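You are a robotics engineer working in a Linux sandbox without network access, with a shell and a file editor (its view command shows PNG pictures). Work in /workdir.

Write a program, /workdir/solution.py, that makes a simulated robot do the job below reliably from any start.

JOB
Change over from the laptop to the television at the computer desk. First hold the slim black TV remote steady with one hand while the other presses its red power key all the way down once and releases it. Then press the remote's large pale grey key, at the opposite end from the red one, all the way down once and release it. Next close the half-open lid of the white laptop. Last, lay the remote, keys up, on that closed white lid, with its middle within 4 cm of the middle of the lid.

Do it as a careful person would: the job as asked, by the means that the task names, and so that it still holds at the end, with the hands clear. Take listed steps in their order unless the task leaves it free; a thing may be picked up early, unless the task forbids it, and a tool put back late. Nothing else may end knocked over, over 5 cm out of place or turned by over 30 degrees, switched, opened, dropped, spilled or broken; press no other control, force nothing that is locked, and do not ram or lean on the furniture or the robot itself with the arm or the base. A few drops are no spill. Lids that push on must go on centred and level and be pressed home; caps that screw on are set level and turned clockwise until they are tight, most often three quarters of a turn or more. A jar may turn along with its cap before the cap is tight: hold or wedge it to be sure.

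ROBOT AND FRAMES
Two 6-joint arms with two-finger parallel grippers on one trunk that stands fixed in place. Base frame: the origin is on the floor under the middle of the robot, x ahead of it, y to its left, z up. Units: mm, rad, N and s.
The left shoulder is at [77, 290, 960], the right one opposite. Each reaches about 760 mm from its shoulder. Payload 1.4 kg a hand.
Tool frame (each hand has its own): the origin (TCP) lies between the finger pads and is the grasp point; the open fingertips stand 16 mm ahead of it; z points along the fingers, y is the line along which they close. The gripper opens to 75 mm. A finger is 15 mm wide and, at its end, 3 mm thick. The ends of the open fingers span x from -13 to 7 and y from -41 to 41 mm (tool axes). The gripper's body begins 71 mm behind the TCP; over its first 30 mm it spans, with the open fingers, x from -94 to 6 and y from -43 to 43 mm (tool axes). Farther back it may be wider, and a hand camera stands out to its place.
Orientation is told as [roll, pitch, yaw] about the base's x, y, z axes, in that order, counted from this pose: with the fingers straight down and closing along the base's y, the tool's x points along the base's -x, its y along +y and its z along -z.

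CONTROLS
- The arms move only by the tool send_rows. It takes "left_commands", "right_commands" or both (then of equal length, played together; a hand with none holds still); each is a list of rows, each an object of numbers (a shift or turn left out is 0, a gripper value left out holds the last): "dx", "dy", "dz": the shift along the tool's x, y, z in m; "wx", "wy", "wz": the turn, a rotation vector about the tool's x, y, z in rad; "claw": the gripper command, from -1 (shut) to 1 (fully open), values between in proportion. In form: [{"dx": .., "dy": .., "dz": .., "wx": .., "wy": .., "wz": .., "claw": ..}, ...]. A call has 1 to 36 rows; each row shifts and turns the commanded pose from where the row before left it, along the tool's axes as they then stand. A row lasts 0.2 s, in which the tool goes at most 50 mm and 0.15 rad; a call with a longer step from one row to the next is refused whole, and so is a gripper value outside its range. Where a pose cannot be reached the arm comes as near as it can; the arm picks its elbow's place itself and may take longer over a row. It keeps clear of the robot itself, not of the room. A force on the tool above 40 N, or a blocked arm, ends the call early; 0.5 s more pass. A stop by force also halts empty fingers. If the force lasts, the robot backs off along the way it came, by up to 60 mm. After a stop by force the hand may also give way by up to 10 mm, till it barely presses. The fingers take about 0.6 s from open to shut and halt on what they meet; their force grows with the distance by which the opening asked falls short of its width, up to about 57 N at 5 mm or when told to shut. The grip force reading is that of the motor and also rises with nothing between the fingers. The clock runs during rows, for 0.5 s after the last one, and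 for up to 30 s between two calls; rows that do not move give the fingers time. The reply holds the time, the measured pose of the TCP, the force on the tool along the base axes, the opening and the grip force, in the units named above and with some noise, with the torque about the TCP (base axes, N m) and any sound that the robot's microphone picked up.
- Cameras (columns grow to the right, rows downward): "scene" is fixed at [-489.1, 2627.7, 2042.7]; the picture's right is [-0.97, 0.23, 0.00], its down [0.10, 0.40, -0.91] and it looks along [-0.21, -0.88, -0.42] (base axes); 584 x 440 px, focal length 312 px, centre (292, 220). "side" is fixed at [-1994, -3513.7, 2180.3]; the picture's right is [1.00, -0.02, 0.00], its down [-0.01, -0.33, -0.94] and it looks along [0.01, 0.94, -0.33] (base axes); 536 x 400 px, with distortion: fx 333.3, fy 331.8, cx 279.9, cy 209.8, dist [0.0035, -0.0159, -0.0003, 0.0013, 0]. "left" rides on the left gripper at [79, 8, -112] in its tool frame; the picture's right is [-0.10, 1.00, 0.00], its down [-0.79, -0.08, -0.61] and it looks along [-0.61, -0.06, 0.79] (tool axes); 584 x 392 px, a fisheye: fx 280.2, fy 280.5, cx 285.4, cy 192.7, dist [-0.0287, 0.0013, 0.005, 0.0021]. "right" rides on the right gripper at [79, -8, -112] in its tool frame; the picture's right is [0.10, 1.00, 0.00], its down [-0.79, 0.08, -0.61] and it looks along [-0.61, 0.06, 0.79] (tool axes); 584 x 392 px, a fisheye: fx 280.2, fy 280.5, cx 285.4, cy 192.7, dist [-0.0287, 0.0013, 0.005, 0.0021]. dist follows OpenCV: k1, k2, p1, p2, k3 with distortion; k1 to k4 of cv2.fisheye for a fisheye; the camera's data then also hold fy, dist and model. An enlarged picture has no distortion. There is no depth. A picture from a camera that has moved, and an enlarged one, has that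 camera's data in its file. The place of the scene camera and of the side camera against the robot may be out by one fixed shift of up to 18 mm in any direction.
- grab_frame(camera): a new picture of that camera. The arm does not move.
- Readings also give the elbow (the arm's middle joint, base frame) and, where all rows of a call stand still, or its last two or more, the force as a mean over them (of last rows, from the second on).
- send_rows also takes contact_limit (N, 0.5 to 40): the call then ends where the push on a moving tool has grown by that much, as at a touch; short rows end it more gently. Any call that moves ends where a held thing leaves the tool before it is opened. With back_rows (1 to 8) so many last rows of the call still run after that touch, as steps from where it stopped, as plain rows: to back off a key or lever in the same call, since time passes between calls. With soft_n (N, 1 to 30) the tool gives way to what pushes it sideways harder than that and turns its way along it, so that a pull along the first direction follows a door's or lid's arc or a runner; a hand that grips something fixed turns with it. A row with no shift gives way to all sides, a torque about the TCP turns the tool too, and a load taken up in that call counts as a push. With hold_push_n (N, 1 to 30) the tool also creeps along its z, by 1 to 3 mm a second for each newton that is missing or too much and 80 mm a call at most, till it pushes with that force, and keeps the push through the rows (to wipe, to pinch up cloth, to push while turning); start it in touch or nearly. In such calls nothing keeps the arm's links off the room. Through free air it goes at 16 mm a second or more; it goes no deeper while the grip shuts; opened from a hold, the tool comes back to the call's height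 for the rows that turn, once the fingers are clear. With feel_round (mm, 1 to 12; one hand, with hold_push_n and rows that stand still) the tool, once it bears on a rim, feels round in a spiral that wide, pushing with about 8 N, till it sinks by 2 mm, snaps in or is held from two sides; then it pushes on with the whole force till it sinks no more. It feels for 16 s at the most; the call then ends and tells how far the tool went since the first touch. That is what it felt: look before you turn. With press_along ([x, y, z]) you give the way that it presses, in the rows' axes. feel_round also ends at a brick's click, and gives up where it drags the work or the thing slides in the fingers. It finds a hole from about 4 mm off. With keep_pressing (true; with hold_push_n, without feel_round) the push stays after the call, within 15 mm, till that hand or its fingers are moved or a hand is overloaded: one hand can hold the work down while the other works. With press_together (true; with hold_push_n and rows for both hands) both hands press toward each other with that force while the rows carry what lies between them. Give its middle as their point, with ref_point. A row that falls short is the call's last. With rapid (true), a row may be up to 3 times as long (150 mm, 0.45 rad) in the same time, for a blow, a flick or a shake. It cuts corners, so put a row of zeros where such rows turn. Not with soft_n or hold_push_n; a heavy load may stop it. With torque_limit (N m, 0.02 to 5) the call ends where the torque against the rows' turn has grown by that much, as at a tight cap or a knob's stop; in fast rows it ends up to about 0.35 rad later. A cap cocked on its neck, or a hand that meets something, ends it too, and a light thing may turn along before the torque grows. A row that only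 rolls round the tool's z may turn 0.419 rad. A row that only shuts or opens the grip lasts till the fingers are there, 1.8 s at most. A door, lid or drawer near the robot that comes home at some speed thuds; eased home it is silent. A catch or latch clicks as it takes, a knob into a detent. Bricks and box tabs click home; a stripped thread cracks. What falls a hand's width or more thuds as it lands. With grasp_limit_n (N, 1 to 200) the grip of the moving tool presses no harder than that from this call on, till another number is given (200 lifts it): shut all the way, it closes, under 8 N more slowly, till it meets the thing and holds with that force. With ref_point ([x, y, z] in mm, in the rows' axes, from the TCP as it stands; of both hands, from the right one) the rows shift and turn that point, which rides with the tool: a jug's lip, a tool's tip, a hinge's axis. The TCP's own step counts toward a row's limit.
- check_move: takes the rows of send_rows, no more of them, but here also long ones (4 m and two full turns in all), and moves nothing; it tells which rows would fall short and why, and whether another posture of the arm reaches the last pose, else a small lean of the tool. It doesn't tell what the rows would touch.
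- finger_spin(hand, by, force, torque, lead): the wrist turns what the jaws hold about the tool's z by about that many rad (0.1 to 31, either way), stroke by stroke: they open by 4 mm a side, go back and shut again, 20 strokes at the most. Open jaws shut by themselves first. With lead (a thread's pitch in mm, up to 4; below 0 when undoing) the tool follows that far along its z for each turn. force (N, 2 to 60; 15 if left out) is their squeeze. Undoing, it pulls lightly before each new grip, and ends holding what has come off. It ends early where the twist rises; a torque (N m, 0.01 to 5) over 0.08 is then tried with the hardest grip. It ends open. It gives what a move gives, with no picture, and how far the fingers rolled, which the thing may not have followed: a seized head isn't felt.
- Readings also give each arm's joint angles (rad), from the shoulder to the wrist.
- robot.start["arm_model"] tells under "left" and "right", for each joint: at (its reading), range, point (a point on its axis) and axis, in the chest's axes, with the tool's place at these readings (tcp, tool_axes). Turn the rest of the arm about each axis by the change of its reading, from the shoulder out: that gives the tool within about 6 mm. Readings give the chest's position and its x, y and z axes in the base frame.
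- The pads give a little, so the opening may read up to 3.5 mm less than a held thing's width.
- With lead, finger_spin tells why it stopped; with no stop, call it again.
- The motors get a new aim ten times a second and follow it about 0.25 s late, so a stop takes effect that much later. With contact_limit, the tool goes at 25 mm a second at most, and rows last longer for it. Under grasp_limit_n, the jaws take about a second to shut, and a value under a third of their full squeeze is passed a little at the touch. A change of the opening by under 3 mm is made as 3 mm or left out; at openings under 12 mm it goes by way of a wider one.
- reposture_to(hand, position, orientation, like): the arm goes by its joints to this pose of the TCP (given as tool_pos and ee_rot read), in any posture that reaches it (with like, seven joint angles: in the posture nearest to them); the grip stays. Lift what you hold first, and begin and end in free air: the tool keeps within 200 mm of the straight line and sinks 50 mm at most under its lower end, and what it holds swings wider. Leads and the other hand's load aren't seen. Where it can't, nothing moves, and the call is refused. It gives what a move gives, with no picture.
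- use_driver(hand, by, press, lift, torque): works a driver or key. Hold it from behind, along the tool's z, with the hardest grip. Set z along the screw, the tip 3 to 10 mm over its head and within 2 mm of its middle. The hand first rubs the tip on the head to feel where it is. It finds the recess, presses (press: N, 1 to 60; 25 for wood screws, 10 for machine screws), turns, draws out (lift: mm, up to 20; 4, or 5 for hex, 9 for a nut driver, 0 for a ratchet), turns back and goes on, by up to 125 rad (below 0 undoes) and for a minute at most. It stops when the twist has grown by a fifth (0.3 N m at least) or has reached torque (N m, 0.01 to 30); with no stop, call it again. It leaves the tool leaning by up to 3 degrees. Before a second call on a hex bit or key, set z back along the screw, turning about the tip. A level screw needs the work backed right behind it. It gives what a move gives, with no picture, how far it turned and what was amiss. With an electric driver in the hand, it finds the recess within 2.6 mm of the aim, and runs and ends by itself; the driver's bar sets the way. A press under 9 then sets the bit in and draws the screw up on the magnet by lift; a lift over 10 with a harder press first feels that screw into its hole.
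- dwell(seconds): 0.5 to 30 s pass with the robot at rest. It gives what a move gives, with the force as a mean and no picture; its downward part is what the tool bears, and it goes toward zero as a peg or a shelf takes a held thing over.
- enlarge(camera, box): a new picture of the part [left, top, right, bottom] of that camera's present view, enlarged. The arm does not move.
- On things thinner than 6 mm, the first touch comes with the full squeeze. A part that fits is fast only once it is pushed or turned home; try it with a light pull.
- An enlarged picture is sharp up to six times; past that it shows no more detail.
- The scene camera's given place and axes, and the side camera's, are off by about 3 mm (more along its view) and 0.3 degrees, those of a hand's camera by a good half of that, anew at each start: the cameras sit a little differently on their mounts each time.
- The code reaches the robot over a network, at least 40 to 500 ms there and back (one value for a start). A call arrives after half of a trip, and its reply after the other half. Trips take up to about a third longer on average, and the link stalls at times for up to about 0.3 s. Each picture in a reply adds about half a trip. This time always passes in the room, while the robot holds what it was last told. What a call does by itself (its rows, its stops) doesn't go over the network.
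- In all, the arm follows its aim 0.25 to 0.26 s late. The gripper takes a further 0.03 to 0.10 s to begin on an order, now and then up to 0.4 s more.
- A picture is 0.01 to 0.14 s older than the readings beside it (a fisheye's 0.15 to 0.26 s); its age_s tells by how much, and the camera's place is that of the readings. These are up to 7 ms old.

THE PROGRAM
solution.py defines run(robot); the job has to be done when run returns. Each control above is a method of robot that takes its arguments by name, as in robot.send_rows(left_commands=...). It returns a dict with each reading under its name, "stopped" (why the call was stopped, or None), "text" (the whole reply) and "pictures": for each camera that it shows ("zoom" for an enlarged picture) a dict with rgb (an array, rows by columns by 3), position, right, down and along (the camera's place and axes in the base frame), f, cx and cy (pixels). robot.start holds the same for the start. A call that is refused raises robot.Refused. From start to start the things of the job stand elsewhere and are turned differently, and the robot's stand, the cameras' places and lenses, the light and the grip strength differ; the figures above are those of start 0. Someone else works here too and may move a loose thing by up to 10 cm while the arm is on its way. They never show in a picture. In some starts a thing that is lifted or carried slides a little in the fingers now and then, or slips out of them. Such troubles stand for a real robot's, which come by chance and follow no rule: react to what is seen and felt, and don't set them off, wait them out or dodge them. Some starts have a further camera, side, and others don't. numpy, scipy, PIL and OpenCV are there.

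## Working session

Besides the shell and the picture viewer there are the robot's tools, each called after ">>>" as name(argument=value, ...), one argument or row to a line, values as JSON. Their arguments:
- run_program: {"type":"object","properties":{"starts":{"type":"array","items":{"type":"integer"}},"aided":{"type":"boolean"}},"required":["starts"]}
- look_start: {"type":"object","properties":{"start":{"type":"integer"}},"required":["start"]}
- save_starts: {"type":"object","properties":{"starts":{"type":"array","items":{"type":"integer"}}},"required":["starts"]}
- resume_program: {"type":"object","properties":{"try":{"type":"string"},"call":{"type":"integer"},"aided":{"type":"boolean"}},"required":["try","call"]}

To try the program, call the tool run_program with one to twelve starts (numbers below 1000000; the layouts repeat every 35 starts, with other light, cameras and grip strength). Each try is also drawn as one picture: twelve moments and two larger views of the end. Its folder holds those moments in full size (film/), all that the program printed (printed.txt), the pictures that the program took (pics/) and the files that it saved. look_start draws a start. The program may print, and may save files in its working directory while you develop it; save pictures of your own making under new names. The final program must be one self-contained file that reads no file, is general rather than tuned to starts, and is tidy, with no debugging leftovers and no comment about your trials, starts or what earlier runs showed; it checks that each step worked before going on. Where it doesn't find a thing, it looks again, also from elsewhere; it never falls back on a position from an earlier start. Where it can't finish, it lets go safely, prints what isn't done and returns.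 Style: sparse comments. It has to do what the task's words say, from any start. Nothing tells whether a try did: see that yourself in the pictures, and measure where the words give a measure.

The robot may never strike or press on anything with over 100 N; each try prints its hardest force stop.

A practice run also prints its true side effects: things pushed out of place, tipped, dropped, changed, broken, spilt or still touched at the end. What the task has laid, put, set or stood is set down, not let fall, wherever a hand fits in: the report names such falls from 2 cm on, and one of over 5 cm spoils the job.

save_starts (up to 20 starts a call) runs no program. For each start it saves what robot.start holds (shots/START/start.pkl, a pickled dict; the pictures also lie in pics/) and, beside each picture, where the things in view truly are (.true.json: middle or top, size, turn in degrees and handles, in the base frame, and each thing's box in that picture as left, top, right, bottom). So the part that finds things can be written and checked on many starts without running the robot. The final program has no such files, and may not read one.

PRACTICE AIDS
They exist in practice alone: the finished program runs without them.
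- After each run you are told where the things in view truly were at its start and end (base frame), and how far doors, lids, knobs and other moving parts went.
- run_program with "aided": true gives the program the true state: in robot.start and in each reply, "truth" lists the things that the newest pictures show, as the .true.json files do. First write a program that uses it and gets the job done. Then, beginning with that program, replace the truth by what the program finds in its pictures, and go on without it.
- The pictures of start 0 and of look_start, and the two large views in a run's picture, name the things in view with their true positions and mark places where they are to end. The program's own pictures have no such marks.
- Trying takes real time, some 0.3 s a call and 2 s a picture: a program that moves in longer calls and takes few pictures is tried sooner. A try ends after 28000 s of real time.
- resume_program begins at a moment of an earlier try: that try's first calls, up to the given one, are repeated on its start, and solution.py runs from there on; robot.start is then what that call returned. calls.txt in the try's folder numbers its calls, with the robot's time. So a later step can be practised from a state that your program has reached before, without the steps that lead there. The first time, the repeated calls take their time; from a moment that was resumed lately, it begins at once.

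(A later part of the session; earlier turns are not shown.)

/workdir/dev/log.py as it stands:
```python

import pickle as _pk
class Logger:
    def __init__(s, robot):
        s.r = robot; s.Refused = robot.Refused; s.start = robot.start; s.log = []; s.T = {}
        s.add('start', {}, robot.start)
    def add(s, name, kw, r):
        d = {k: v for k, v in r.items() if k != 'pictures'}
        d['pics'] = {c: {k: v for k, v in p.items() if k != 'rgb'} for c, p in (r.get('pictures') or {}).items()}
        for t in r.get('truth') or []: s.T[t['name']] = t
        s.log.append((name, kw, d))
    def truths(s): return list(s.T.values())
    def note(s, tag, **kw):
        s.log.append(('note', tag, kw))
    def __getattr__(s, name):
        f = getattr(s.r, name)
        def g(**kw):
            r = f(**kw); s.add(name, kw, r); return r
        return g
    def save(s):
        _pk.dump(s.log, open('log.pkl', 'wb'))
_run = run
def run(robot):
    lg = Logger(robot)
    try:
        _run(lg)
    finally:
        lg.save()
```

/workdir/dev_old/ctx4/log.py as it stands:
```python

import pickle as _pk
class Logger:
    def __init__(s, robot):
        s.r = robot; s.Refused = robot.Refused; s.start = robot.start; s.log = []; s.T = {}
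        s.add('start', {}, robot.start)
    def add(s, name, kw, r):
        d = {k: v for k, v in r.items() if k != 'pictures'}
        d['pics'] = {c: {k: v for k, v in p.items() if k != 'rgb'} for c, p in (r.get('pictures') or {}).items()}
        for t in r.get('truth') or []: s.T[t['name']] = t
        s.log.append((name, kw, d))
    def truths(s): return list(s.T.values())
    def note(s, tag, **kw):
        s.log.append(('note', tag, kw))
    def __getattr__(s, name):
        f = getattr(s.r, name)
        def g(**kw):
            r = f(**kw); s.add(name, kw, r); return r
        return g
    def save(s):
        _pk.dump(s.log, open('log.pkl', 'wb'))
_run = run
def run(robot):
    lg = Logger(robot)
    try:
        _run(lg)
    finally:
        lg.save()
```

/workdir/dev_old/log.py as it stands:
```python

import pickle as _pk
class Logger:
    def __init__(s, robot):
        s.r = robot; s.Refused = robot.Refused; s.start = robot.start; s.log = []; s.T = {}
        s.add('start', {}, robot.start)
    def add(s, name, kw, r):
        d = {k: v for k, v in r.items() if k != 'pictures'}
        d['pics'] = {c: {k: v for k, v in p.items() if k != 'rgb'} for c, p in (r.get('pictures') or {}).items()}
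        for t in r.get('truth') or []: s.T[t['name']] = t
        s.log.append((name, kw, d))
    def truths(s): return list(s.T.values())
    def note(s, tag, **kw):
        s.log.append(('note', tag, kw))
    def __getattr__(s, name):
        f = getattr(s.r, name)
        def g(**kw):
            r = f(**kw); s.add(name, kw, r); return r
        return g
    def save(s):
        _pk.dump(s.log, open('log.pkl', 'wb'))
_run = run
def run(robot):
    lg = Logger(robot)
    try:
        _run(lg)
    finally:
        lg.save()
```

>>> run_program(
  starts=[44,36,49,41],
  aided=true,
)

```text
start 44: the program ran to its end; ended at 954 s after 717 calls; force stops 0; side effects: none; picture: runs/022_start44/film.png
truly, at the start (base frame, mm): tv remote middle [611.0, -117.0, 751.0], turned 36.0 degrees; badge press middle [-3930.0, -60.0, 895.0], turned 90.0 degrees; white laptop lid middle [613.0, 227.0, 823.0], turned to 44.7 degrees (shut 0.0, open 110.0); white laptop middle [612.0, 196.0, 745.0], turned 7.0 degrees
truly, at the end (base frame, mm): tv remote middle [552.0, -92.0, 751.0], turned 0.0 degrees; badge press middle [-3930.0, -60.0, 895.0], turned 90.0 degrees; white laptop lid middle [613.0, 227.0, 823.0], turned to 44.7 degrees (shut 0.0, open 110.0); white laptop middle [612.0, 196.0, 745.0], turned 7.0 degrees
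truly, parts that move: white laptop lid turns from 0 (shut) to 110 (open) degrees: 44.7 at the start, 44.7 to 44.7 on the way, 44.7 at the end; tv remote power key slides from 0 (shut) to 2 (open) mm: -0 at the start, -0 to 2 on the way, -0 at the end; tv remote source key slides from 0 (shut) to 2 (open) mm: -0 at the start, -0 to 2 on the way, -0 at the end
power tilt20 A 100(0 0 -8) 100 100 100 100
power tilt20 B 100(2 4 -7) 100 100 100 100
power tilt20 C 104TOGGLED(1 1 -7) 104TOGGLED(1 2 -9) 104ok(2 3 -9) 103TOGGLED(1 3 -9) 103TOGGLED(1 2 -9)
sourc tilt8 A 100(-0 2 -5) 100 100 100 100
sourc tilt8 B 100(-0 2 -4) 100 100 100 100
sourc tilt8 C 100(0 -0 -4) 102ok(-0 2 -5) 102TOGGLED(-1 3 -5) 101TOGGLED(1 1 -4) 102TOGGLED(0 -0 -5)

start 36: the program ran to its end; ended at 601 s after 503 calls; force stops 0; side effects: none; picture: runs/022_start36/film.png
truly, at the start (base frame, mm): tv remote middle [341.0, -153.0, 751.0], turned 80.0 degrees; tv remote power key middle [286.0, -143.0, 760.0], slid to -0.0 (shut 0.0, open 2.0); tv remote source key middle [395.0, -163.0, 760.0], slid to -0.0 (shut 0.0, open 2.0); white laptop lid middle [518.0, 124.0, 823.0], turned to 44.7 degrees (shut 0.0, open 110.0); white laptop middle [497.0, 101.0, 745.0], turned -33.0 degrees; black bottle cap middle [422.0, -269.0, 981.0], turned -45.0 degrees; clear sports bottle middle [422.0, -269.0, 856.0], turned -45.0 degrees; grey mouse pad middle [306.0, -218.0, 741.0], turned -47.0 degrees; computer mouse middle [269.0, -269.0, 760.0], turned -45.0 degrees; monitor power key middle [537.0, -301.0, 806.0], slid to -0.0 (shut 0.0, open 2.0); black charger middle [497.0, -298.0, 756.0], turned -35.0 degrees; small grey cup middle [492.0, -421.0, 765.0], turned -45.0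 degrees; tied charging lead middle [591.0, -308.0, 751.0], turned 41.0 degrees; monitor middle [740.0, -120.0, 943.0], turned -133.0 degrees
truly, at the end (base frame, mm): tv remote middle [295.0, -65.0, 751.0], turned 39.0 degrees; tv remote power key middle [260.0, -21.0, 760.0], slid to -0.0 (shut 0.0, open 2.0); tv remote source key middle [330.0, -108.0, 760.0], slid to -0.0 (shut 0.0, open 2.0); white laptop lid middle [518.0, 124.0, 823.0], turned to 44.7 degrees (shut 0.0, open 110.0); white laptop middle [497.0, 101.0, 745.0], turned -33.0 degrees; black bottle cap middle [422.0, -268.0, 981.0], turned -45.0 degrees; clear sports bottle middle [422.0, -268.0, 856.0], turned -45.0 degrees; computer mouse middle [269.0, -268.0, 760.0], turned -45.0 degrees; grey mouse pad middle [306.0, -218.0, 741.0], turned -47.0 degrees; black charger middle [497.0, -298.0, 756.0], turned -35.0 degrees; small grey cup middle [492.0, -421.0, 765.0], turned -45.0 degrees; crumpled tissue middle [290.0, -597.0, 746.0], its own corners [[189.0, -529.0, 744.0], [252.0, -709.0, 740.0], [393.0, -662.0, 742.0], [328.0, -484.0, 750.0]], 97% lying open
truly, parts that move: tv remote power key slides from 0 (shut) to 2 (open) mm: -0 at the start, -0 to 2 on the way, -0 at the end; tv remote source key slides from 0 (shut) to 2 (open) mm: -0 at the start, -0 to 2 on the way, -0 at the end; white laptop lid turns from 0 (shut) to 110 (open) degrees: 44.7 at the start, 44.7 to 44.7 on the way, 44.7 at the end; monitor power key slides from 0 (shut) to 2 (open) mm: -0 at the start, -0 to -0 on the way, -0 at the end
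power tilt29 A 100(0 1 -4) 100 100 100 100
power tilt29 B 100(1 -0 -4) 100 100 100 100
power tilt29 C 101(1 1 -4) 200(-1 0 -4) 101(-1 1 -6) 100 101(-1 1 -5)
sourc tilt8 A 100(-0 -1 -6) 100 100 100 100
sourc tilt8 B 100(-0 0 -6) 100 100 100 100
sourc tilt8 C 100(-1 -0 -6) 100 100 100 100

start 49: the program ran to its end; ended at 550 s after 486 calls; force stops 0; side effects: none; picture: runs/022_start49/film.png
truly, at the start (base frame, mm): tv remote middle [381.0, -207.0, 751.0], turned 72.0 degrees; badge press middle [-2893.0, 3018.0, 895.0], turned 45.0 degrees; tv remote power key middle [328.0, -189.0, 760.0], slid to -0.0 (shut 0.0, open 2.0); tv remote source key middle [433.0, -224.0, 760.0], slid to -0.0 (shut 0.0, open 2.0); white laptop lid middle [573.0, 13.0, 823.0], turned to 44.7 degrees (shut 0.0, open 110.0); white laptop middle [593.0, 36.0, 745.0], turned 148.0 degrees; black bottle cap middle [492.0, -339.0, 981.0], turned -45.0 degrees; grey mouse pad middle [377.0, -289.0, 741.0], turned -47.0 degrees; clear sports bottle middle [492.0, -339.0, 856.0], turned -45.0 degrees; computer mouse middle [340.0, -339.0, 760.0], turned -45.0 degrees; black charger middle [567.0, -369.0, 756.0], turned -35.0 degrees
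truly, at the end (base frame, mm): tv remote middle [290.0, -155.0, 751.0], turned -22.0 degrees; badge press middle [-2893.0, 3018.0, 895.0], turned 45.0 degrees; tv remote power key middle [310.0, -103.0, 760.0], slid to -0.0 (shut 0.0, open 2.0); tv remote source key middle [269.0, -206.0, 760.0], slid to -0.0 (shut 0.0, open 2.0); white laptop lid middle [573.0, 13.0, 823.0], turned to 44.7 degrees (shut 0.0, open 110.0); white laptop middle [593.0, 36.0, 745.0], turned 148.0 degrees; black bottle cap middle [492.0, -339.0, 981.0], turned -45.0 degrees; clear sports bottle middle [492.0, -339.0, 856.0], turned -45.0 degrees; computer mouse middle [340.0, -339.0, 760.0], turned -45.0 degrees; grey mouse pad middle [377.0, -289.0, 741.0], turned -48.0 degrees; black charger middle [567.0, -369.0, 756.0], turned -35.0 degrees
truly, parts that move: tv remote power key slides from 0 (shut) to 2 (open) mm: -0 at the start, -0 to 2 on the way, -0 at the end; tv remote source key slides from 0 (shut) to 2 (open) mm: -0 at the start, -0 to 2 on the way, -0 at the end; white laptop lid turns from 0 (shut) to 110 (open) degrees: 44.7 at the start, 44.7 to 44.7 on the way, 44.7 at the end; monitor power key slides from 0 (shut) to 2 (open) mm: -0 at the start, -0 to -0 on the way, -0 at the end
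power tilt8 A 100(-1 -1 -1) 100 100 100 100
power tilt8 B 100(0 0 -0) 100 100 100 100
power tilt8 C 100(-1 -1 -1) 100 100 100 100
sourc tilt8 A 100(0 0 -3) 100 100 100 100
sourc tilt8 B 100(0 0 -3) 100:1.9 100 100 100
sourc tilt8 C 100(0 0 -3) 100 100 100 100

start 41: the program ran to its end; ended at 909 s after 696 calls; force stops 0; side effects: none; picture: runs/022_start41/film.png
truly, at the start (base frame, mm): tv remote middle [588.0, -196.0, 751.0], turned 94.0 degrees; badge press middle [-4030.0, -260.0, 895.0], turned 90.0 degrees; white laptop lid middle [493.0, 77.0, 823.0], turned to 44.7 degrees (shut 0.0, open 110.0); white laptop middle [520.0, 62.0, 745.0], turned 69.0 degrees; earbud case middle [510.0, 340.0, 760.0], turned -70.0 degrees; grey mouse pad middle [621.0, -288.0, 741.0], turned -3.0 degrees; cracker middle [564.0, 350.0, 765.0], turned -74.0 degrees; black bottle cap middle [738.0, -242.0, 981.0], turned 0.0 degrees; computer mouse middle [630.0, -350.0, 760.0], turned 0.0 degrees; cracker middle [564.0, 350.0, 757.0], turned -76.0 degrees; cracker middle [564.0, 350.0, 748.0], turned -78.0 degrees; cracker tray middle [563.0, 355.0, 752.0], turned -78.0 degrees; clear sports bottle middle [738.0, -242.0, 856.0], turned 0.0 degrees
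truly, at the end (base frame, mm): tv remote middle [480.0, -265.0, 751.0], turned 19.0 degrees; badge press middle [-4030.0, -260.0, 895.0], turned 90.0 degrees; tv remote power key middle [462.0, -212.0, 760.0], slid to -0.0 (shut 0.0, open 2.0); tv remote source key middle [498.0, -317.0, 760.0], slid to -0.0 (shut 0.0, open 2.0); white laptop lid middle [493.0, 77.0, 823.0], turned to 44.7 degrees (shut 0.0, open 110.0); white laptop middle [520.0, 62.0, 745.0], turned 69.0 degrees; earbud case middle [510.0, 340.0, 760.0], turned -70.0 degrees; cracker middle [564.0, 350.0, 765.0], turned -74.0 degrees; cracker middle [564.0, 350.0, 757.0], turned -76.0 degrees; cracker middle [564.0, 350.0, 748.0], turned -78.0 degrees; cracker tray middle [563.0, 355.0, 752.0], turned -78.0 degrees; cracker middle [539.0, 467.0, 754.0], turned -78.0 degrees
truly, parts that move: white laptop lid turns from 0 (shut) to 110 (open) degrees: 44.7 at the start, 44.7 to 44.7 on the way, 44.7 at the end; tv remote power key slides from 0 (shut) to 2 (open) mm: -0 at the start, -0 to 2 on the way, -0 at the end; tv remote source key slides from 0 (shut) to 2 (open) mm: -0 at the start, -0 to 2 on the way, -0 at the end; monitor power key slides from 0 (shut) to 2 (open) mm: -0 at the start, -0 to -0 on the way, -0 at the end
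power tilt29 A 110TOGGLED(4 -0 -5) 100 100 100 100
power tilt29 B 100(5 0 -5) 110TOGGLED:1.6(8 1 -9) 110TOGGLED(3 -1 -7) 100 110ok(2 -0 -5)
power tilt29 C 102TOGGLED(2 -1 -5) 103TOGGLED(4 -1 -6) 113ok(3 -0 -7) 114ok(1 -1 -7) 103ok(5 -1 -6)
sourc tilt8 A 100(-1 -0 -3) 100 100 100 100
sourc tilt8 B 100(0 2 -2) 100 100 100 100
sourc tilt8 C 100(0 2 -3) 100 100 100 100
```

```bash
cd /workdir && cat build.sh && wc -l dev/*.py
```

```text
cd /workdir/dev; cat base.py cam.py remote.py laptop.py outline.py rig.py job.py "$@" log.py > ../solution.py
   31 dev/aided.py
    3 dev/all.py
   30 dev/audit.py
  168 dev/base.py
   10 dev/body.py
   14 dev/calls.py
   58 dev/cam.py
   34 dev/e1.py
   46 dev/e10.py
   50 dev/e11.py
   18 dev/e2.py
   55 dev/e3.py
   15 dev/e4.py
   47 dev/e5.py
   31 dev/e6.py
   28 dev/e7.py
   27 dev/e8.py
   38 dev/e9.py
  529 dev/job.py
   30 dev/laptop.py
   19 dev/layouts.py
   15 dev/ld.py
   28 dev/log.py
   89 dev/mock.py
   12 dev/mont.py
   96 dev/outline.py
  117 dev/remote.py
  224 dev/rig.py
   16 dev/show.py
   12 dev/views.py
   13 dev/vis.py
 1903 total
```

```bash
cd /workdir && cat dev/job.py
```

```text
THICK, WIDTH, OPEN = 18.0, 38.0, 60.0
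REMOTE_BALLS = np.stack(grid(np.linspace(-64, 64, 7), (-10.0, 10.0), [-9.0]), -1)
CROSS = np.array([(1.0, 0, 0), (-1, 0, 0), (0, 1, 0), (0, -1, 0)])
HALF_OPEN, SHUT = (0.72, 0.88), (0.0, 0.0)


def grip_poses(along, tilts, flips):
    """Tool poses in the remote's frame that take it by its long sides."""
    s, tilt, flip = grid(along, np.radians(tilts), flips)
    R = tool_axes(flip, tilt)
    return np.c_[s, 0 * s, 5 * np.abs(np.sin(tilt)) - 16] - R @ TIP, R


def pick(poses, index):
    return poses[0][index], poses[1][index]


def compose(origin, axes, p, R):
    return origin + (axes @ p[..., None])[..., 0], axes @ R


GRIPS = grip_poses((-45, -25, 0, 25, 45), (-20, -10, 0, 12, 24, 34, 42), (0, np.pi))
GRIP_COST = 0.12 * np.abs(GRIPS[0][:, 0]) + 15 * (1 + GRIPS[1][:, 2, 2])
HOLDS = grip_poses((22, 34, 46), (-20, -12, 0, 15, 28), (0,))


class Job:
    def __init__(self, robot):
        self.rig = Rig(robot)
        self.remote = self.laptop = self.mat = self.holder = None
        self.trained, self.misses = set(), 0

    def whim(self, shape=None):
        """Noise for the ranking of plans, so that after a miss another one is tried."""
        return min(3.0 * self.misses, 12.0) * RNG.uniform(size=shape)

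    # Seeing

    def note_remote(self, origin, axes):
        self.remote = origin, axes
        self.rig.boxes['remote'] = origin - 7.5 * axes[:, 2], axes, np.array([73.5, 19.0, 10.5])

    def note_laptop(self, laptop):
        self.laptop = laptop
        self.rig.boxes.update(base=laptop.base_box(), lid=laptop.lid_box())

    def surface(self, place):
        """Height of what a thing at this place lies on."""
        if self.laptop and self.laptop.covers(place):
            return LID_TOP if self.laptop.shut() else BASE_TOP
        return MAT_TOP

    def spot_remote(self, hand, near):
        view = self.rig.zoom(hand, near + 85 * CROSS)
        pose = remote_pose(view, near[2])
        self.rig.robot.note('spot', hand=hand, pose=pose)
        return pose and (view, *pose)

    def see_remote(self, hand, near=None):
        """Looks for the lying remote where it is expected, and notes its pose if it is there."""
        seen = self.spot_remote(hand, self.remote[0] if near is None else near)
        if seen:
            self.note_remote(*self.rig.learn(hand, *seen, self.surface(seen[1]) + THICK))
            self.trained.add(hand)
        return bool(seen)

    def scan_for_remote(self, hand):
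        view = self.rig.look(hand)
        spots = [spot for _, spot in key_spots(view, MAT_TOP + THICK) if 150 < spot[0] < 850 and -550 < spot[1] < 450]
        return any(self.see_remote(hand, spot) for spot in spots[:3])

    def view_from(self, hand, target, whim=0.0):
        """Goes to where the hand's camera has the target in its free part."""
        az, tilt, far = grid(np.radians(np.arange(-80, 81, 16)), (-0.15, 0.0, 0.15, 0.3, 0.45, 0.6), (330.0, 400.0))
        R = tool_axes(az, tilt)
        p = target - R @ self.rig.lens[hand].place - far[:, None] * (R @ unit([-0.27, 0, 1]))
        room = self.rig.clearance(hand, p, R, self.rig.gap(hand))
        away = np.linalg.norm(p - self.rig.pose(hand)[0], axis=1)
        worth = np.minimum(room, 45) - 0.02 * away - 10 * np.abs(tilt - 0.2) + whim * RNG.uniform(size=len(p))
        i = np.argmax(worth - 100 * (room < 15))
        return room[i] >= 15 and self.rig.travel(hand, p[i], R[i])

    def find_remote(self, hands=('right', 'left')):
        """Finds the remote anew, from other places where need be."""
        near = self.remote[0] if self.remote else self.mat[0] + THICK * UP
        if self.remote and self.see_remote(hands[0]):
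            return
        for trial in range(5):
            for hand in hands:
                target = near + min(trial, 2) * np.r_[RNG.uniform(-60, 60, 2), 0]
                if self.view_from(hand, target, 8.0 * trial) and self.scan_for_remote(hand):
                    return
                self.park(hand)
        raise Unfinished('the remote was not found')

    def look_out(self, trial=0):
        """Takes both hands, shut, high over the desk; at later trials to other places."""
        for hand in sorted(SIDE, key=lambda hand: self.rig.pose(hand)[0][2]):
            p, R = LOOKOUT[hand]
            x, y, z, turn = RNG.uniform(-1, 1, 4) * min(trial, 1)
            self.rig.travel(hand, p + (40 * x, 60 * (y + SIDE[hand] * abs(y)), 15 * abs(z)), turned(0.35 * turn) @ R)
            if self.rig.gap(hand) > 5:
                self.rig.fingers(hand, 0)

    def find_shape(self, name, edges, low, high):
        for trial in range(5):
            self.look_out(trial)
            pose, share = find_outline(edges, [Sight(self.rig.look(hand)) for hand in SIDE], np.array(low), np.array(high))
            self.rig.robot.note('shape', name=name, pose=pose, share=share * 100)
            if share > 0.55 - 0.03 * trial:
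                return pose
        raise Unfinished('the %s was not found' % name)

    def find_laptop(self, angles):
        low, high = (300, -250, -np.pi), (760, 420, np.pi)
        if self.laptop:
            last = np.r_[self.laptop.centre[:2], self.laptop.yaw]
            low, high = last - (130, 130, 0.6), last + (130, 130, 0.6)
        self.note_laptop(Laptop(*self.find_shape('laptop', laptop_edges, (*low, angles[0]), (*high, angles[1]))))

    def find_mat(self):
        """The mat's frame has x pointing away from the desk's front; what stands tall is at its far end and behind it."""
        x, y, yaw = self.find_shape('mat', mat_edges, (200, -450, -1.3), (850, 50, 1.3))
        self.mat = centre, axes = np.array([x, y, MAT_TOP]), turned(yaw)
        self.rig.boxes['back'] = upright_box(centre + axes @ (268, 10, 150), (200, 140, 150), yaw)
        self.rig.boxes['rear'] = upright_box(centre + axes @ (380, 0, 250), (200, 1500, 250), yaw)

    def survey(self):
        for hand in SIDE:
            self.rig.fingers(hand, 0)
            self.scan_for_remote(hand)
        self.look_out()
        for hand in SIDE:
            self.scan_for_remote(hand)
        while True:
            untrained = SIDE.keys() - self.trained
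            self.find_mat()
            self.find_laptop(HALF_OPEN)
            if not untrained:
                break
            self.find_remote(sorted(untrained)[:1])
        for trial in range(3):
            self.view_from('right', self.mat[0] - 30 * self.mat[1][:, 0], 15.0 * trial)
            self.find_remote()
            box = mouse_box(Sight(self.rig.look('right')), self.mat, self.rig.boxes['remote'])
            if box:
                self.rig.boxes['mouse'] = box
                break
        self.rig.robot.note('boxes', mat=self.mat, boxes=dict(self.rig.boxes))

    # Taking, carrying and setting down

    def park(self, hand):
        if np.linalg.norm(self.rig.pose(hand)[0] - REST[hand][0]) > 40 and not self.rig.travel(hand, *REST[hand]):
            self.rig.rise(hand, 60)
            self.rig.travel(hand, *REST[hand])

    def close_in(self, hand, pose, heights, gap):
        """Comes down in stages over a tool pose in the remote's frame, looking before each; False if the remote has moved."""
        rig, planned = self.rig, self.remote

        def over(height):
            p, R = compose(self.remote[0], turned(heading(self.remote[1])), *pose)
            return p + height * UP, R

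        if not rig.travel(hand, *over(heights[0])):
            return False
        if abs(rig.gap(hand) - gap) > 4:
            rig.fingers(hand, gap)
        for stages in (heights[1:], heights[2:]):
            for height in stages:
                if not self.see_remote(hand):
                    break
                if np.abs(np.r_[self.remote[0] - planned[0], 110 * wrap(heading(self.remote[1]) - heading(planned[1]))]).max() > 22:
                    return False
                miss = rig.move(hand, *over(height), step=9.0)
            else:
                return miss < 8
            rig.move(hand, *over(heights[0]))
        return False

    def grip_room(self, hand, origin, axes, grips):
        p, R = compose(origin, axes, *grips)
        room = self.rig.clearance(hand, p, R, OPEN, touch=('desk', 'base', 'lid'), skip=('remote',), partner=False)
        if not self.laptop.covers(origin):
            tips = p[..., None, :] + (TIP + OPEN / 2 * CROSS[2:]) @ np.swapaxes(R, -1, -2)
            room = np.minimum(room, box_distance(tips, self.rig.boxes['base']).min(-1) * 2 - 5)
        return room

    def grasp(self, hand, grip):
        """Takes the lying remote, and gives the grip as it is seen then; None if the remote is not in the fingers."""
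        self.park(other(hand))
        if self.close_in(hand, grip, (65, 28, 0), OPEN):
            self.holder = hand
            self.rig.fingers(hand, 0)
            return self.in_hand(hand, grip)
        return None

    def holding(self):
        return self.holder is not None and 30 < self.rig.gap(self.holder) < 44

    def release(self, hand):
        if self.holder:
            self.rig.fingers(hand, OPEN)
            self.holder = None
        self.rig.rise(hand, 70)

    def in_hand(self, hand, grip):
        """The tool's pose in the held remote's frame, as seen now; None if the remote has left the fingers."""
        p, R = self.rig.pose(hand)
        self.note_remote(*compose(p, R, -grip[1].T @ grip[0], grip[1].T))
        if not self.holding():
            return None
        seen = self.spot_remote(hand, self.remote[0])
        if seen:
            self.note_remote(*seen[1:])
        origin, axes = self.remote
        return axes.T @ (p - origin), axes.T @ R

    def free_round(self, balls):
        """Distance of points to what stands higher than the remote lies."""
        low = ('desk', 'remote', 'base', 'lid') if self.laptop.shut() else ('desk', 'remote')
        return np.min([box_distance(balls, box) for name, box in self.rig.boxes.items() if name not in low], axis=0)

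    def carry_room(self, hand, states, grip):
        """Free room round arm and held remote; a state is the remote's x, y, z and heading."""
        origin, axes = states[..., :3], turned(states[..., 3])
        room = self.rig.clearance(hand, *compose(origin, axes, *grip), WIDTH, touch=('desk', 'base', 'lid'), skip=('remote',))
        return np.minimum(room, self.free_round(origin[..., None, :] + REMOTE_BALLS @ np.swapaxes(axes, -1, -2)).min(-1) - 10)

    def carry(self, hand, grip, place, turn):
        """Lifts the held remote a little, takes it to a place, turning it by so much, and sets it down; True if it got there."""
        origin, axes = self.remote
        floor = self.surface(place)
        height = max(self.surface(origin), floor) + THICK + (20 if floor > MAT_TOP else 16)
        start, goal = np.r_[origin[:2], height, heading(axes)], np.r_[place[:2], height, heading(axes) + turn]

        def detours(via, trial):
            return via + RNG.normal(0, 1, via.shape) * (10 + 4 * trial) * (1, 1, 0, 0.012)

        path = find_route(start, goal, lambda states: self.carry_room(hand, states, grip), (1, 1, 1, 150), detours)
        if path is None:
            return False
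        for leg in [start[None]] + np.array_split(path, 1 + len(path) // 6):
            done = self.rig.follow(hand, joints(hand, *compose(leg[:, :3], turned(leg[:, 3]), *grip)))
            grip = self.in_hand(hand, grip)
            if grip is None:
                self.rig.expect_remote(*self.remote)
                return False
            if not done or arm_balls(hand, *compose(goal[:3], turned(goal[3]), *grip), 0)[2] < 0:
                self.set_down(hand, grip, self.remote[0], heading(self.remote[1]))
                return False
        return self.set_down(hand, grip, goal, goal[3])

    def set_down(self, hand, grip, place, facing):
        """Lowers the held remote till it bears on what is under it; True if it is still in the fingers."""
        rig = self.rig
        p, R = compose(np.r_[place[:2], self.surface(place) + THICK], turned(facing), *grip)
        rig.move(hand, p + 8 * UP, R, within=5.0, step=8.0)
        rig.nudge(hand, (np.clip(p[2] - rig.pose(hand)[0][2], -15, 0) * UP, 0))
        push = 0.0
        while push < 6:
            before, push = rig.tip(hand)[2], push + 1.2
            rig.nudge(hand, (-2 * UP, 1.2))
            self.rig.robot.note('set', at=rig.pose(hand)[0] - p, push=push)
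            if before - rig.tip(hand)[2] < 2 and rig.pose(hand)[0][2] < p[2] + 7:
                break
        rig.nudge(hand, (0, -push))
        grip = self.in_hand(hand, grip)
        rig.expect_remote(*self.remote)
        return grip is not None

    def plan_carry(self, place, wanted=None):
        """Worth, hand, grip and turn of the best way to take the remote to a place."""
        origin, facing = self.remote[0], heading(self.remote[1])
        goal = np.r_[place[:2], self.surface(place) + THICK]
        turns = (wanted or 0.0) + np.radians(np.arange(-180, 181, 12.0))
        effort = np.abs(turns) if wanted is None else 10 * np.sqrt(np.abs(turns - wanted))
        best = 0.0, None, None, 0.0
        for hand in SIDE:
            worth = np.minimum(self.grip_room(hand, origin, turned(facing), GRIPS), 30)
            usable = np.flatnonzero(worth > 0)
            if not len(usable):
                continue
            grips = pick(GRIPS, usable)
            worth = np.minimum(worth[usable], self.grip_room(hand, goal, turned(facing + turns)[:, None], grips))
            for t in (0.25, 0.5, 0.75, 1.0):
                p, R = compose(origin + t * (goal - origin) + 30 * UP, turned(facing + t * turns)[:, None], *grips)
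                worth = np.where(arm_balls(hand, p, R, WIDTH)[2] > 0.05, worth, 0)
            worth = np.where(worth > 0, worth + 30 - GRIP_COST[usable] - effort[:, None] + self.whim(len(usable)), 0)
            i, j = np.unravel_index(worth.argmax(), worth.shape)
            if worth[i, j] > best[0]:
                best = worth[i, j], hand, pick(grips, j), turns[i]
        return best

    # The keys

    def press_poses(self, hand, key, partner):
        """Tool poses with the shut fingertips on a key, the room round them, and a cost for a poor view or a slant."""
        origin, axes = self.remote
        az, tilt, roll = grid(np.radians(np.arange(-70, 71, 20)), np.radians((8, 20, 30, 38, 46)), np.radians(np.arange(-120, 121, 30)))
        target = origin + axes @ key
        R = tool_axes(az + math.atan2(target[1] - 300 * SIDE[hand], target[0] - 60), tilt, roll)
        p = target + 2 * UP - R @ TIP
        room = self.rig.clearance(hand, p, R, 0.0, touch=('desk', 'remote'), partner=partner)
        keys = (origin + SMALL_KEYS @ axes.T - p[:, None] - 20 * UP) @ R
        sight = past_fingers(self.rig.lens[hand].project(keys)).mean(-1)
        steep = (p + R @ self.rig.lens[hand].place - target)[:, 2] / 150
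        return p, R, room, 25 * np.maximum(0.8 - sight, 0) + 60 * np.maximum(0.5 - steep, 0) + 5 * tilt + 30 * np.maximum(tilt - 0.55, 0)

    def hold_worths(self, origin, axes, least):
        """For each hold of the right hand on a remote lying so, the room that both hands have at the red key."""
        holds = np.minimum(self.grip_room('right', origin, axes, HOLDS) + 12, 38)
        if holds.max() <= least:
            return holds
        lying = self.remote
        self.note_remote(origin, axes)
        p, R, room, cost = self.press_poses('left', RED_KEY, partner=False)
        self.note_remote(*lying)
        top = np.argsort(cost - np.minimum(room, 38))[:40]
        theirs, their_radii, _ = arm_balls('right', *compose(origin, axes, *HOLDS), WIDTH)
        for lift in (0, 40):
            ours, radii, _ = arm_balls('left', p[top] + lift * UP, R[top], 0.0)
            gaps = cdist(ours.reshape(-1, 3), theirs.reshape(-1, 3)).reshape(*ours.shape[:2], *theirs.shape[:2])
            holds = np.minimum(holds, ((gaps - their_radii).min(-1) - radii[:, None]).min(1))
        return (np.minimum(holds, room[top, None]) - cost[top, None]).max(0)

    def plan_hold(self):
        """Hand, grip, where to move the remote first (or None), and whether that grip is the hold for the red key."""
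        now, facing = self.remote[0], heading(self.remote[1])
        centre, mat_axes = self.mat
        worths = self.hold_worths(now, turned(facing), 0) - self.whim(len(HOLDS[0]))
        best, plan = max(worths.max(), 0), ('right', pick(HOLDS, worths.argmax()), None, True)
        direct = self.grip_room('right', now, turned(facing), HOLDS) >= 12
        x, y, facings = grid((-180, -150, -120), (-60, -20, 20, 60, 95), np.radians(np.arange(-130, 11, 20)))
        for place, axes in zip(centre + np.c_[x, y, 0 * x + THICK] @ mat_axes.T, turned(facings)):
            balls = place + REMOTE_BALLS @ axes.T
            if self.free_round(balls).min() < 25 or (np.abs((balls - centre) @ mat_axes)[:, :2] > MAT_HALF - 12).any():
                continue
            turn = wrap(heading(axes) - facing)
            effort = 3 + 0.015 * np.linalg.norm(place - now) + 1.5 * abs(turn)
            worths = self.hold_worths(place, axes, best + effort) - effort - 4 * ~direct - self.whim(len(direct))
            worth, hold = worths.max(), worths.argmax()
            if worth <= best:
                continue
            if direct[hold]:
                best, plan = worth, ('right', pick(HOLDS, hold), (place, turn), True)
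                continue
            ease, hand, grip, reached = self.plan_carry(place, turn)
            worth -= 0.3 * max(40 - ease, 0) + 12 * (abs(reached - turn) > 0.1)
            if ease > 0 and worth > best:
                best, plan = worth, (hand, grip, (place, reached), False)
        if best <= 0:
            raise Unfinished('there is no room for both hands at the remote')
        self.rig.robot.note('plan', score=best, plan=plan)
        return plan

    def hold_remote(self):
        """Gets the remote into the right hand, lying where the left hand can get at the red key."""
        for _ in range(10):
            hand, grip, shift, keep = self.plan_hold()
            grip = self.grasp(hand, grip)
            placed = grip and (not shift or self.carry(hand, grip, *shift))
            if placed and keep:
                return
            self.misses += not placed
            self.release(hand)
            self.find_remote((hand, other(hand)))
        raise Unfinished('the remote could not be taken hold of')

    def press(self, hand, key):
        """Presses a key to its stop in one stroke and lets it up; True if it clicked."""
        rig, (origin, axes) = self.rig, self.remote
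        if rig.gap(hand) > 4:
            rig.fingers(hand, 0)
        p, R, room, cost = self.press_poses(hand, key, partner=True)
        room = np.minimum(room, rig.clearance(hand, p + 45 * UP, R, 0.0))
        i = np.argmax(np.minimum(room, 38) - cost + self.whim(len(p)) - 100 * (room < 6))
        self.rig.robot.note('press', room=room[i], cost=cost[i])
        # The fingertips' lowest edge is what meets the key.
        R = turned(-heading(axes)) @ R[i]
        pose = key - R @ (TIP + np.clip(-30 * R[2], -1, 1) * (4, 2, 0)), R
        before = rig.clicks
        if room[i] >= 6 and self.close_in(hand, pose, (45, 23, 13), 0.0) and (self.holding() or key is GREY_KEY):
            target = self.remote[0] + turned(heading(self.remote[1])) @ pose[0]
            for _ in range(30):
                off = rig.pose(hand)[0] - target
                self.rig.robot.note('down', at=off @ self.remote[1], clicks=rig.clicks)
                if rig.clicks > before or off[2] < -11:
                    break
                rig.nudge(hand, (np.r_[-0.5 * off[:2] * (off[2] > 4), -2.0], 0))
            if rig.clicks > before:
                rig.nudge(hand, (0, 4))
                self.rig.robot.note('down+', at=(rig.pose(hand)[0] - target) @ self.remote[1], clicks=rig.clicks)
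                rig.nudge(hand, (4 * UP, -4), (25 * UP, 0), pace=15.0)
        rig.rise(hand, 30)
        self.rig.robot.note('up', clicks=rig.clicks)
        self.misses = 0 if rig.clicks > before else self.misses + 1
        return rig.clicks > before

    def press_red(self):
        for _ in range(5):
            self.hold_remote()
            pressed = self.press('left', RED_KEY)
            self.park('left')
            self.release('right')
            if pressed:
                return
            self.find_remote()
        raise Unfinished('the red key did not click')

    def press_grey(self):
        for _ in range(6):
            self.find_remote()
            worth = {}
            for hand in SIDE:
                _, _, room, cost = self.press_poses(hand, GREY_KEY, partner=False)
                worth[hand] = (np.minimum(room, 38) - cost).max() + 8 * (hand == 'right') + self.whim()
            hand = max(worth, key=worth.get)
            self.park(other(hand))
            if self.press(hand, GREY_KEY):
                return
        raise Unfinished('the grey key did not click')

    # The laptop

    def plan_lid(self, hand):
        """Worth, radius, place along the hinge and tool axes for pushing the lid down."""
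        rig, laptop = self.rig, self.laptop
        u, r, az, tilt, roll = grid(np.arange(-100, 101, 50), (135, 165), np.radians(np.arange(-60, 61, 30)),
                                    np.radians((0, 15, 30, 42)), np.radians((-90, -45, 0, 45, 90)))
        R = tool_axes(az + math.atan2(laptop.centre[1] - 300 * SIDE[hand], laptop.centre[0] - 60), tilt, roll)
        room = rig.clearance(hand, laptop.on_lid(r, u, laptop.angle, 45) - R @ TIP, R, 0.0, partner=False)
        for angle in np.linspace(0, laptop.angle, 4):
            rig.boxes['lid'] = laptop.lid_box(angle)
            p = laptop.on_lid(r, u, angle) - R @ TIP
            room = np.minimum(room, rig.clearance(hand, p, R, 0.0, touch=('lid', 'base', 'desk'), partner=False))
        rig.boxes['lid'] = laptop.lid_box()
        worth = np.minimum(room, 35) - 0.05 * np.abs(u) + 0.15 * (r - 165) - 8 * tilt - np.abs(roll) - np.abs(az) + self.whim(len(u))
        i = worth.argmax()
        return worth[i], r[i], u[i], R[i]

    def push_lid(self):
        """Takes the lid down with the shut fingertips and eases it home; True if they stopped at the shut lid's height."""
        rig, laptop = self.rig, self.laptop
        plans = {hand: self.plan_lid(hand) for hand in SIDE}
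        hand = max(plans, key=lambda hand: plans[hand][0] + 8 * (hand == 'left'))
        worth, r, u, R = plans[hand]
        self.rig.robot.note('lid', hand=hand, worth=worth, u=u, r=r)
        self.park(other(hand))
        over = laptop.on_lid(r, u, laptop.angle, 45) - R @ TIP
        if worth < -10 or not rig.travel(hand, over, R):
            return False
        angles = np.r_[np.arange(laptop.angle, 0.16, -0.04), np.arange(0.16, 0.07, -0.008)]
        tips = np.r_[laptop.on_lid(r, u, laptop.angle, np.arange(37, 0, -8)), laptop.on_lid(r, u, angles)]
        home, free = False, rig.follow(hand, joints(hand, tips - R @ TIP, R), free=False)
        for _ in range(8 * free):
            before = rig.tip(hand)[2]
            rig.nudge(hand, *[(-1.2 * UP, 0)] * 9)
            height = rig.tip(hand)[2] - LID_TOP
            self.rig.robot.note('lidleg', height=height, at=(rig.tip(hand) - laptop.on_lid(r, u, 0.0)) @ laptop.axes, f=rig.reading[hand + '_force'])
            home = before - rig.tip(hand)[2] < 2 and abs(height - 2) < 10
            if home or height < -8:
                break
        rig.rise(hand, 40)
        rig.glide(hand, over, R, step=25.0)
        return home

    def close_lid(self):
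        for _ in range(5):
            self.find_laptop(HALF_OPEN)
            before = self.laptop.centre
            if self.push_lid():
                self.find_laptop(SHUT)
                if np.linalg.norm(self.laptop.centre - before) < 35:
                    self.misses = 0
                    return
            self.misses += 1
        raise Unfinished('the lid is not shut')

    def lay_remote(self):
        for attempt in range(10):
            self.find_remote()
            (origin, axes), middle = self.remote, self.laptop.centre
            self.rig.robot.note('off', off=np.linalg.norm((origin - middle)[:2]), up=axes[2, 2] * 100)
            if np.linalg.norm((origin - middle)[:2]) < 22 + attempt and axes[2, 2] > 0.99:
                return
            for short in (0, 12, 40, 70):
                place = middle + short * unit(np.r_[(origin - middle)[:2], 0])
                worth, hand, grip, turn = self.plan_carry(place)
                if worth > 30:
                    break
            self.rig.robot.note('lay', hand=hand, worth=worth, short=short, turn=turn, grip=grip and grip[0])
            if worth <= 0:
                break
            grip = self.grasp(hand, grip)
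            placed = grip and self.carry(hand, grip, place, turn)
            self.misses += not placed
            self.release(hand)
            if placed:
                self.find_laptop(SHUT)
        raise Unfinished('the remote does not lie on the middle of the lid')

    def withdraw(self):
        """Sets down what is still held and takes both hands clear."""
        if self.holder:
            hand, (origin, axes) = self.holder, self.remote
            p, R = self.rig.pose(hand)
            if self.holding():
                self.set_down(hand, (axes.T @ (p - origin), axes.T @ R), origin, heading(axes))
            self.release(hand)
        for hand in SIDE:
            self.park(hand)


def run(robot):
    job = Job(robot)
    steps = [('look over the desk', job.survey), ('press the red key', job.press_red),
             ('press the grey key', job.press_grey), ('close the lid', job.close_lid),
             ('lay the remote on the lid', job.lay_remote)]
    for i, (_, step) in enumerate(steps):
        try:
            step()
        except (Unfinished, robot.Refused) as why:
            print('Not done: %s (%s).' % (', '.join(name for name, _ in steps[i:]), why))
            break
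    job.withdraw()
```

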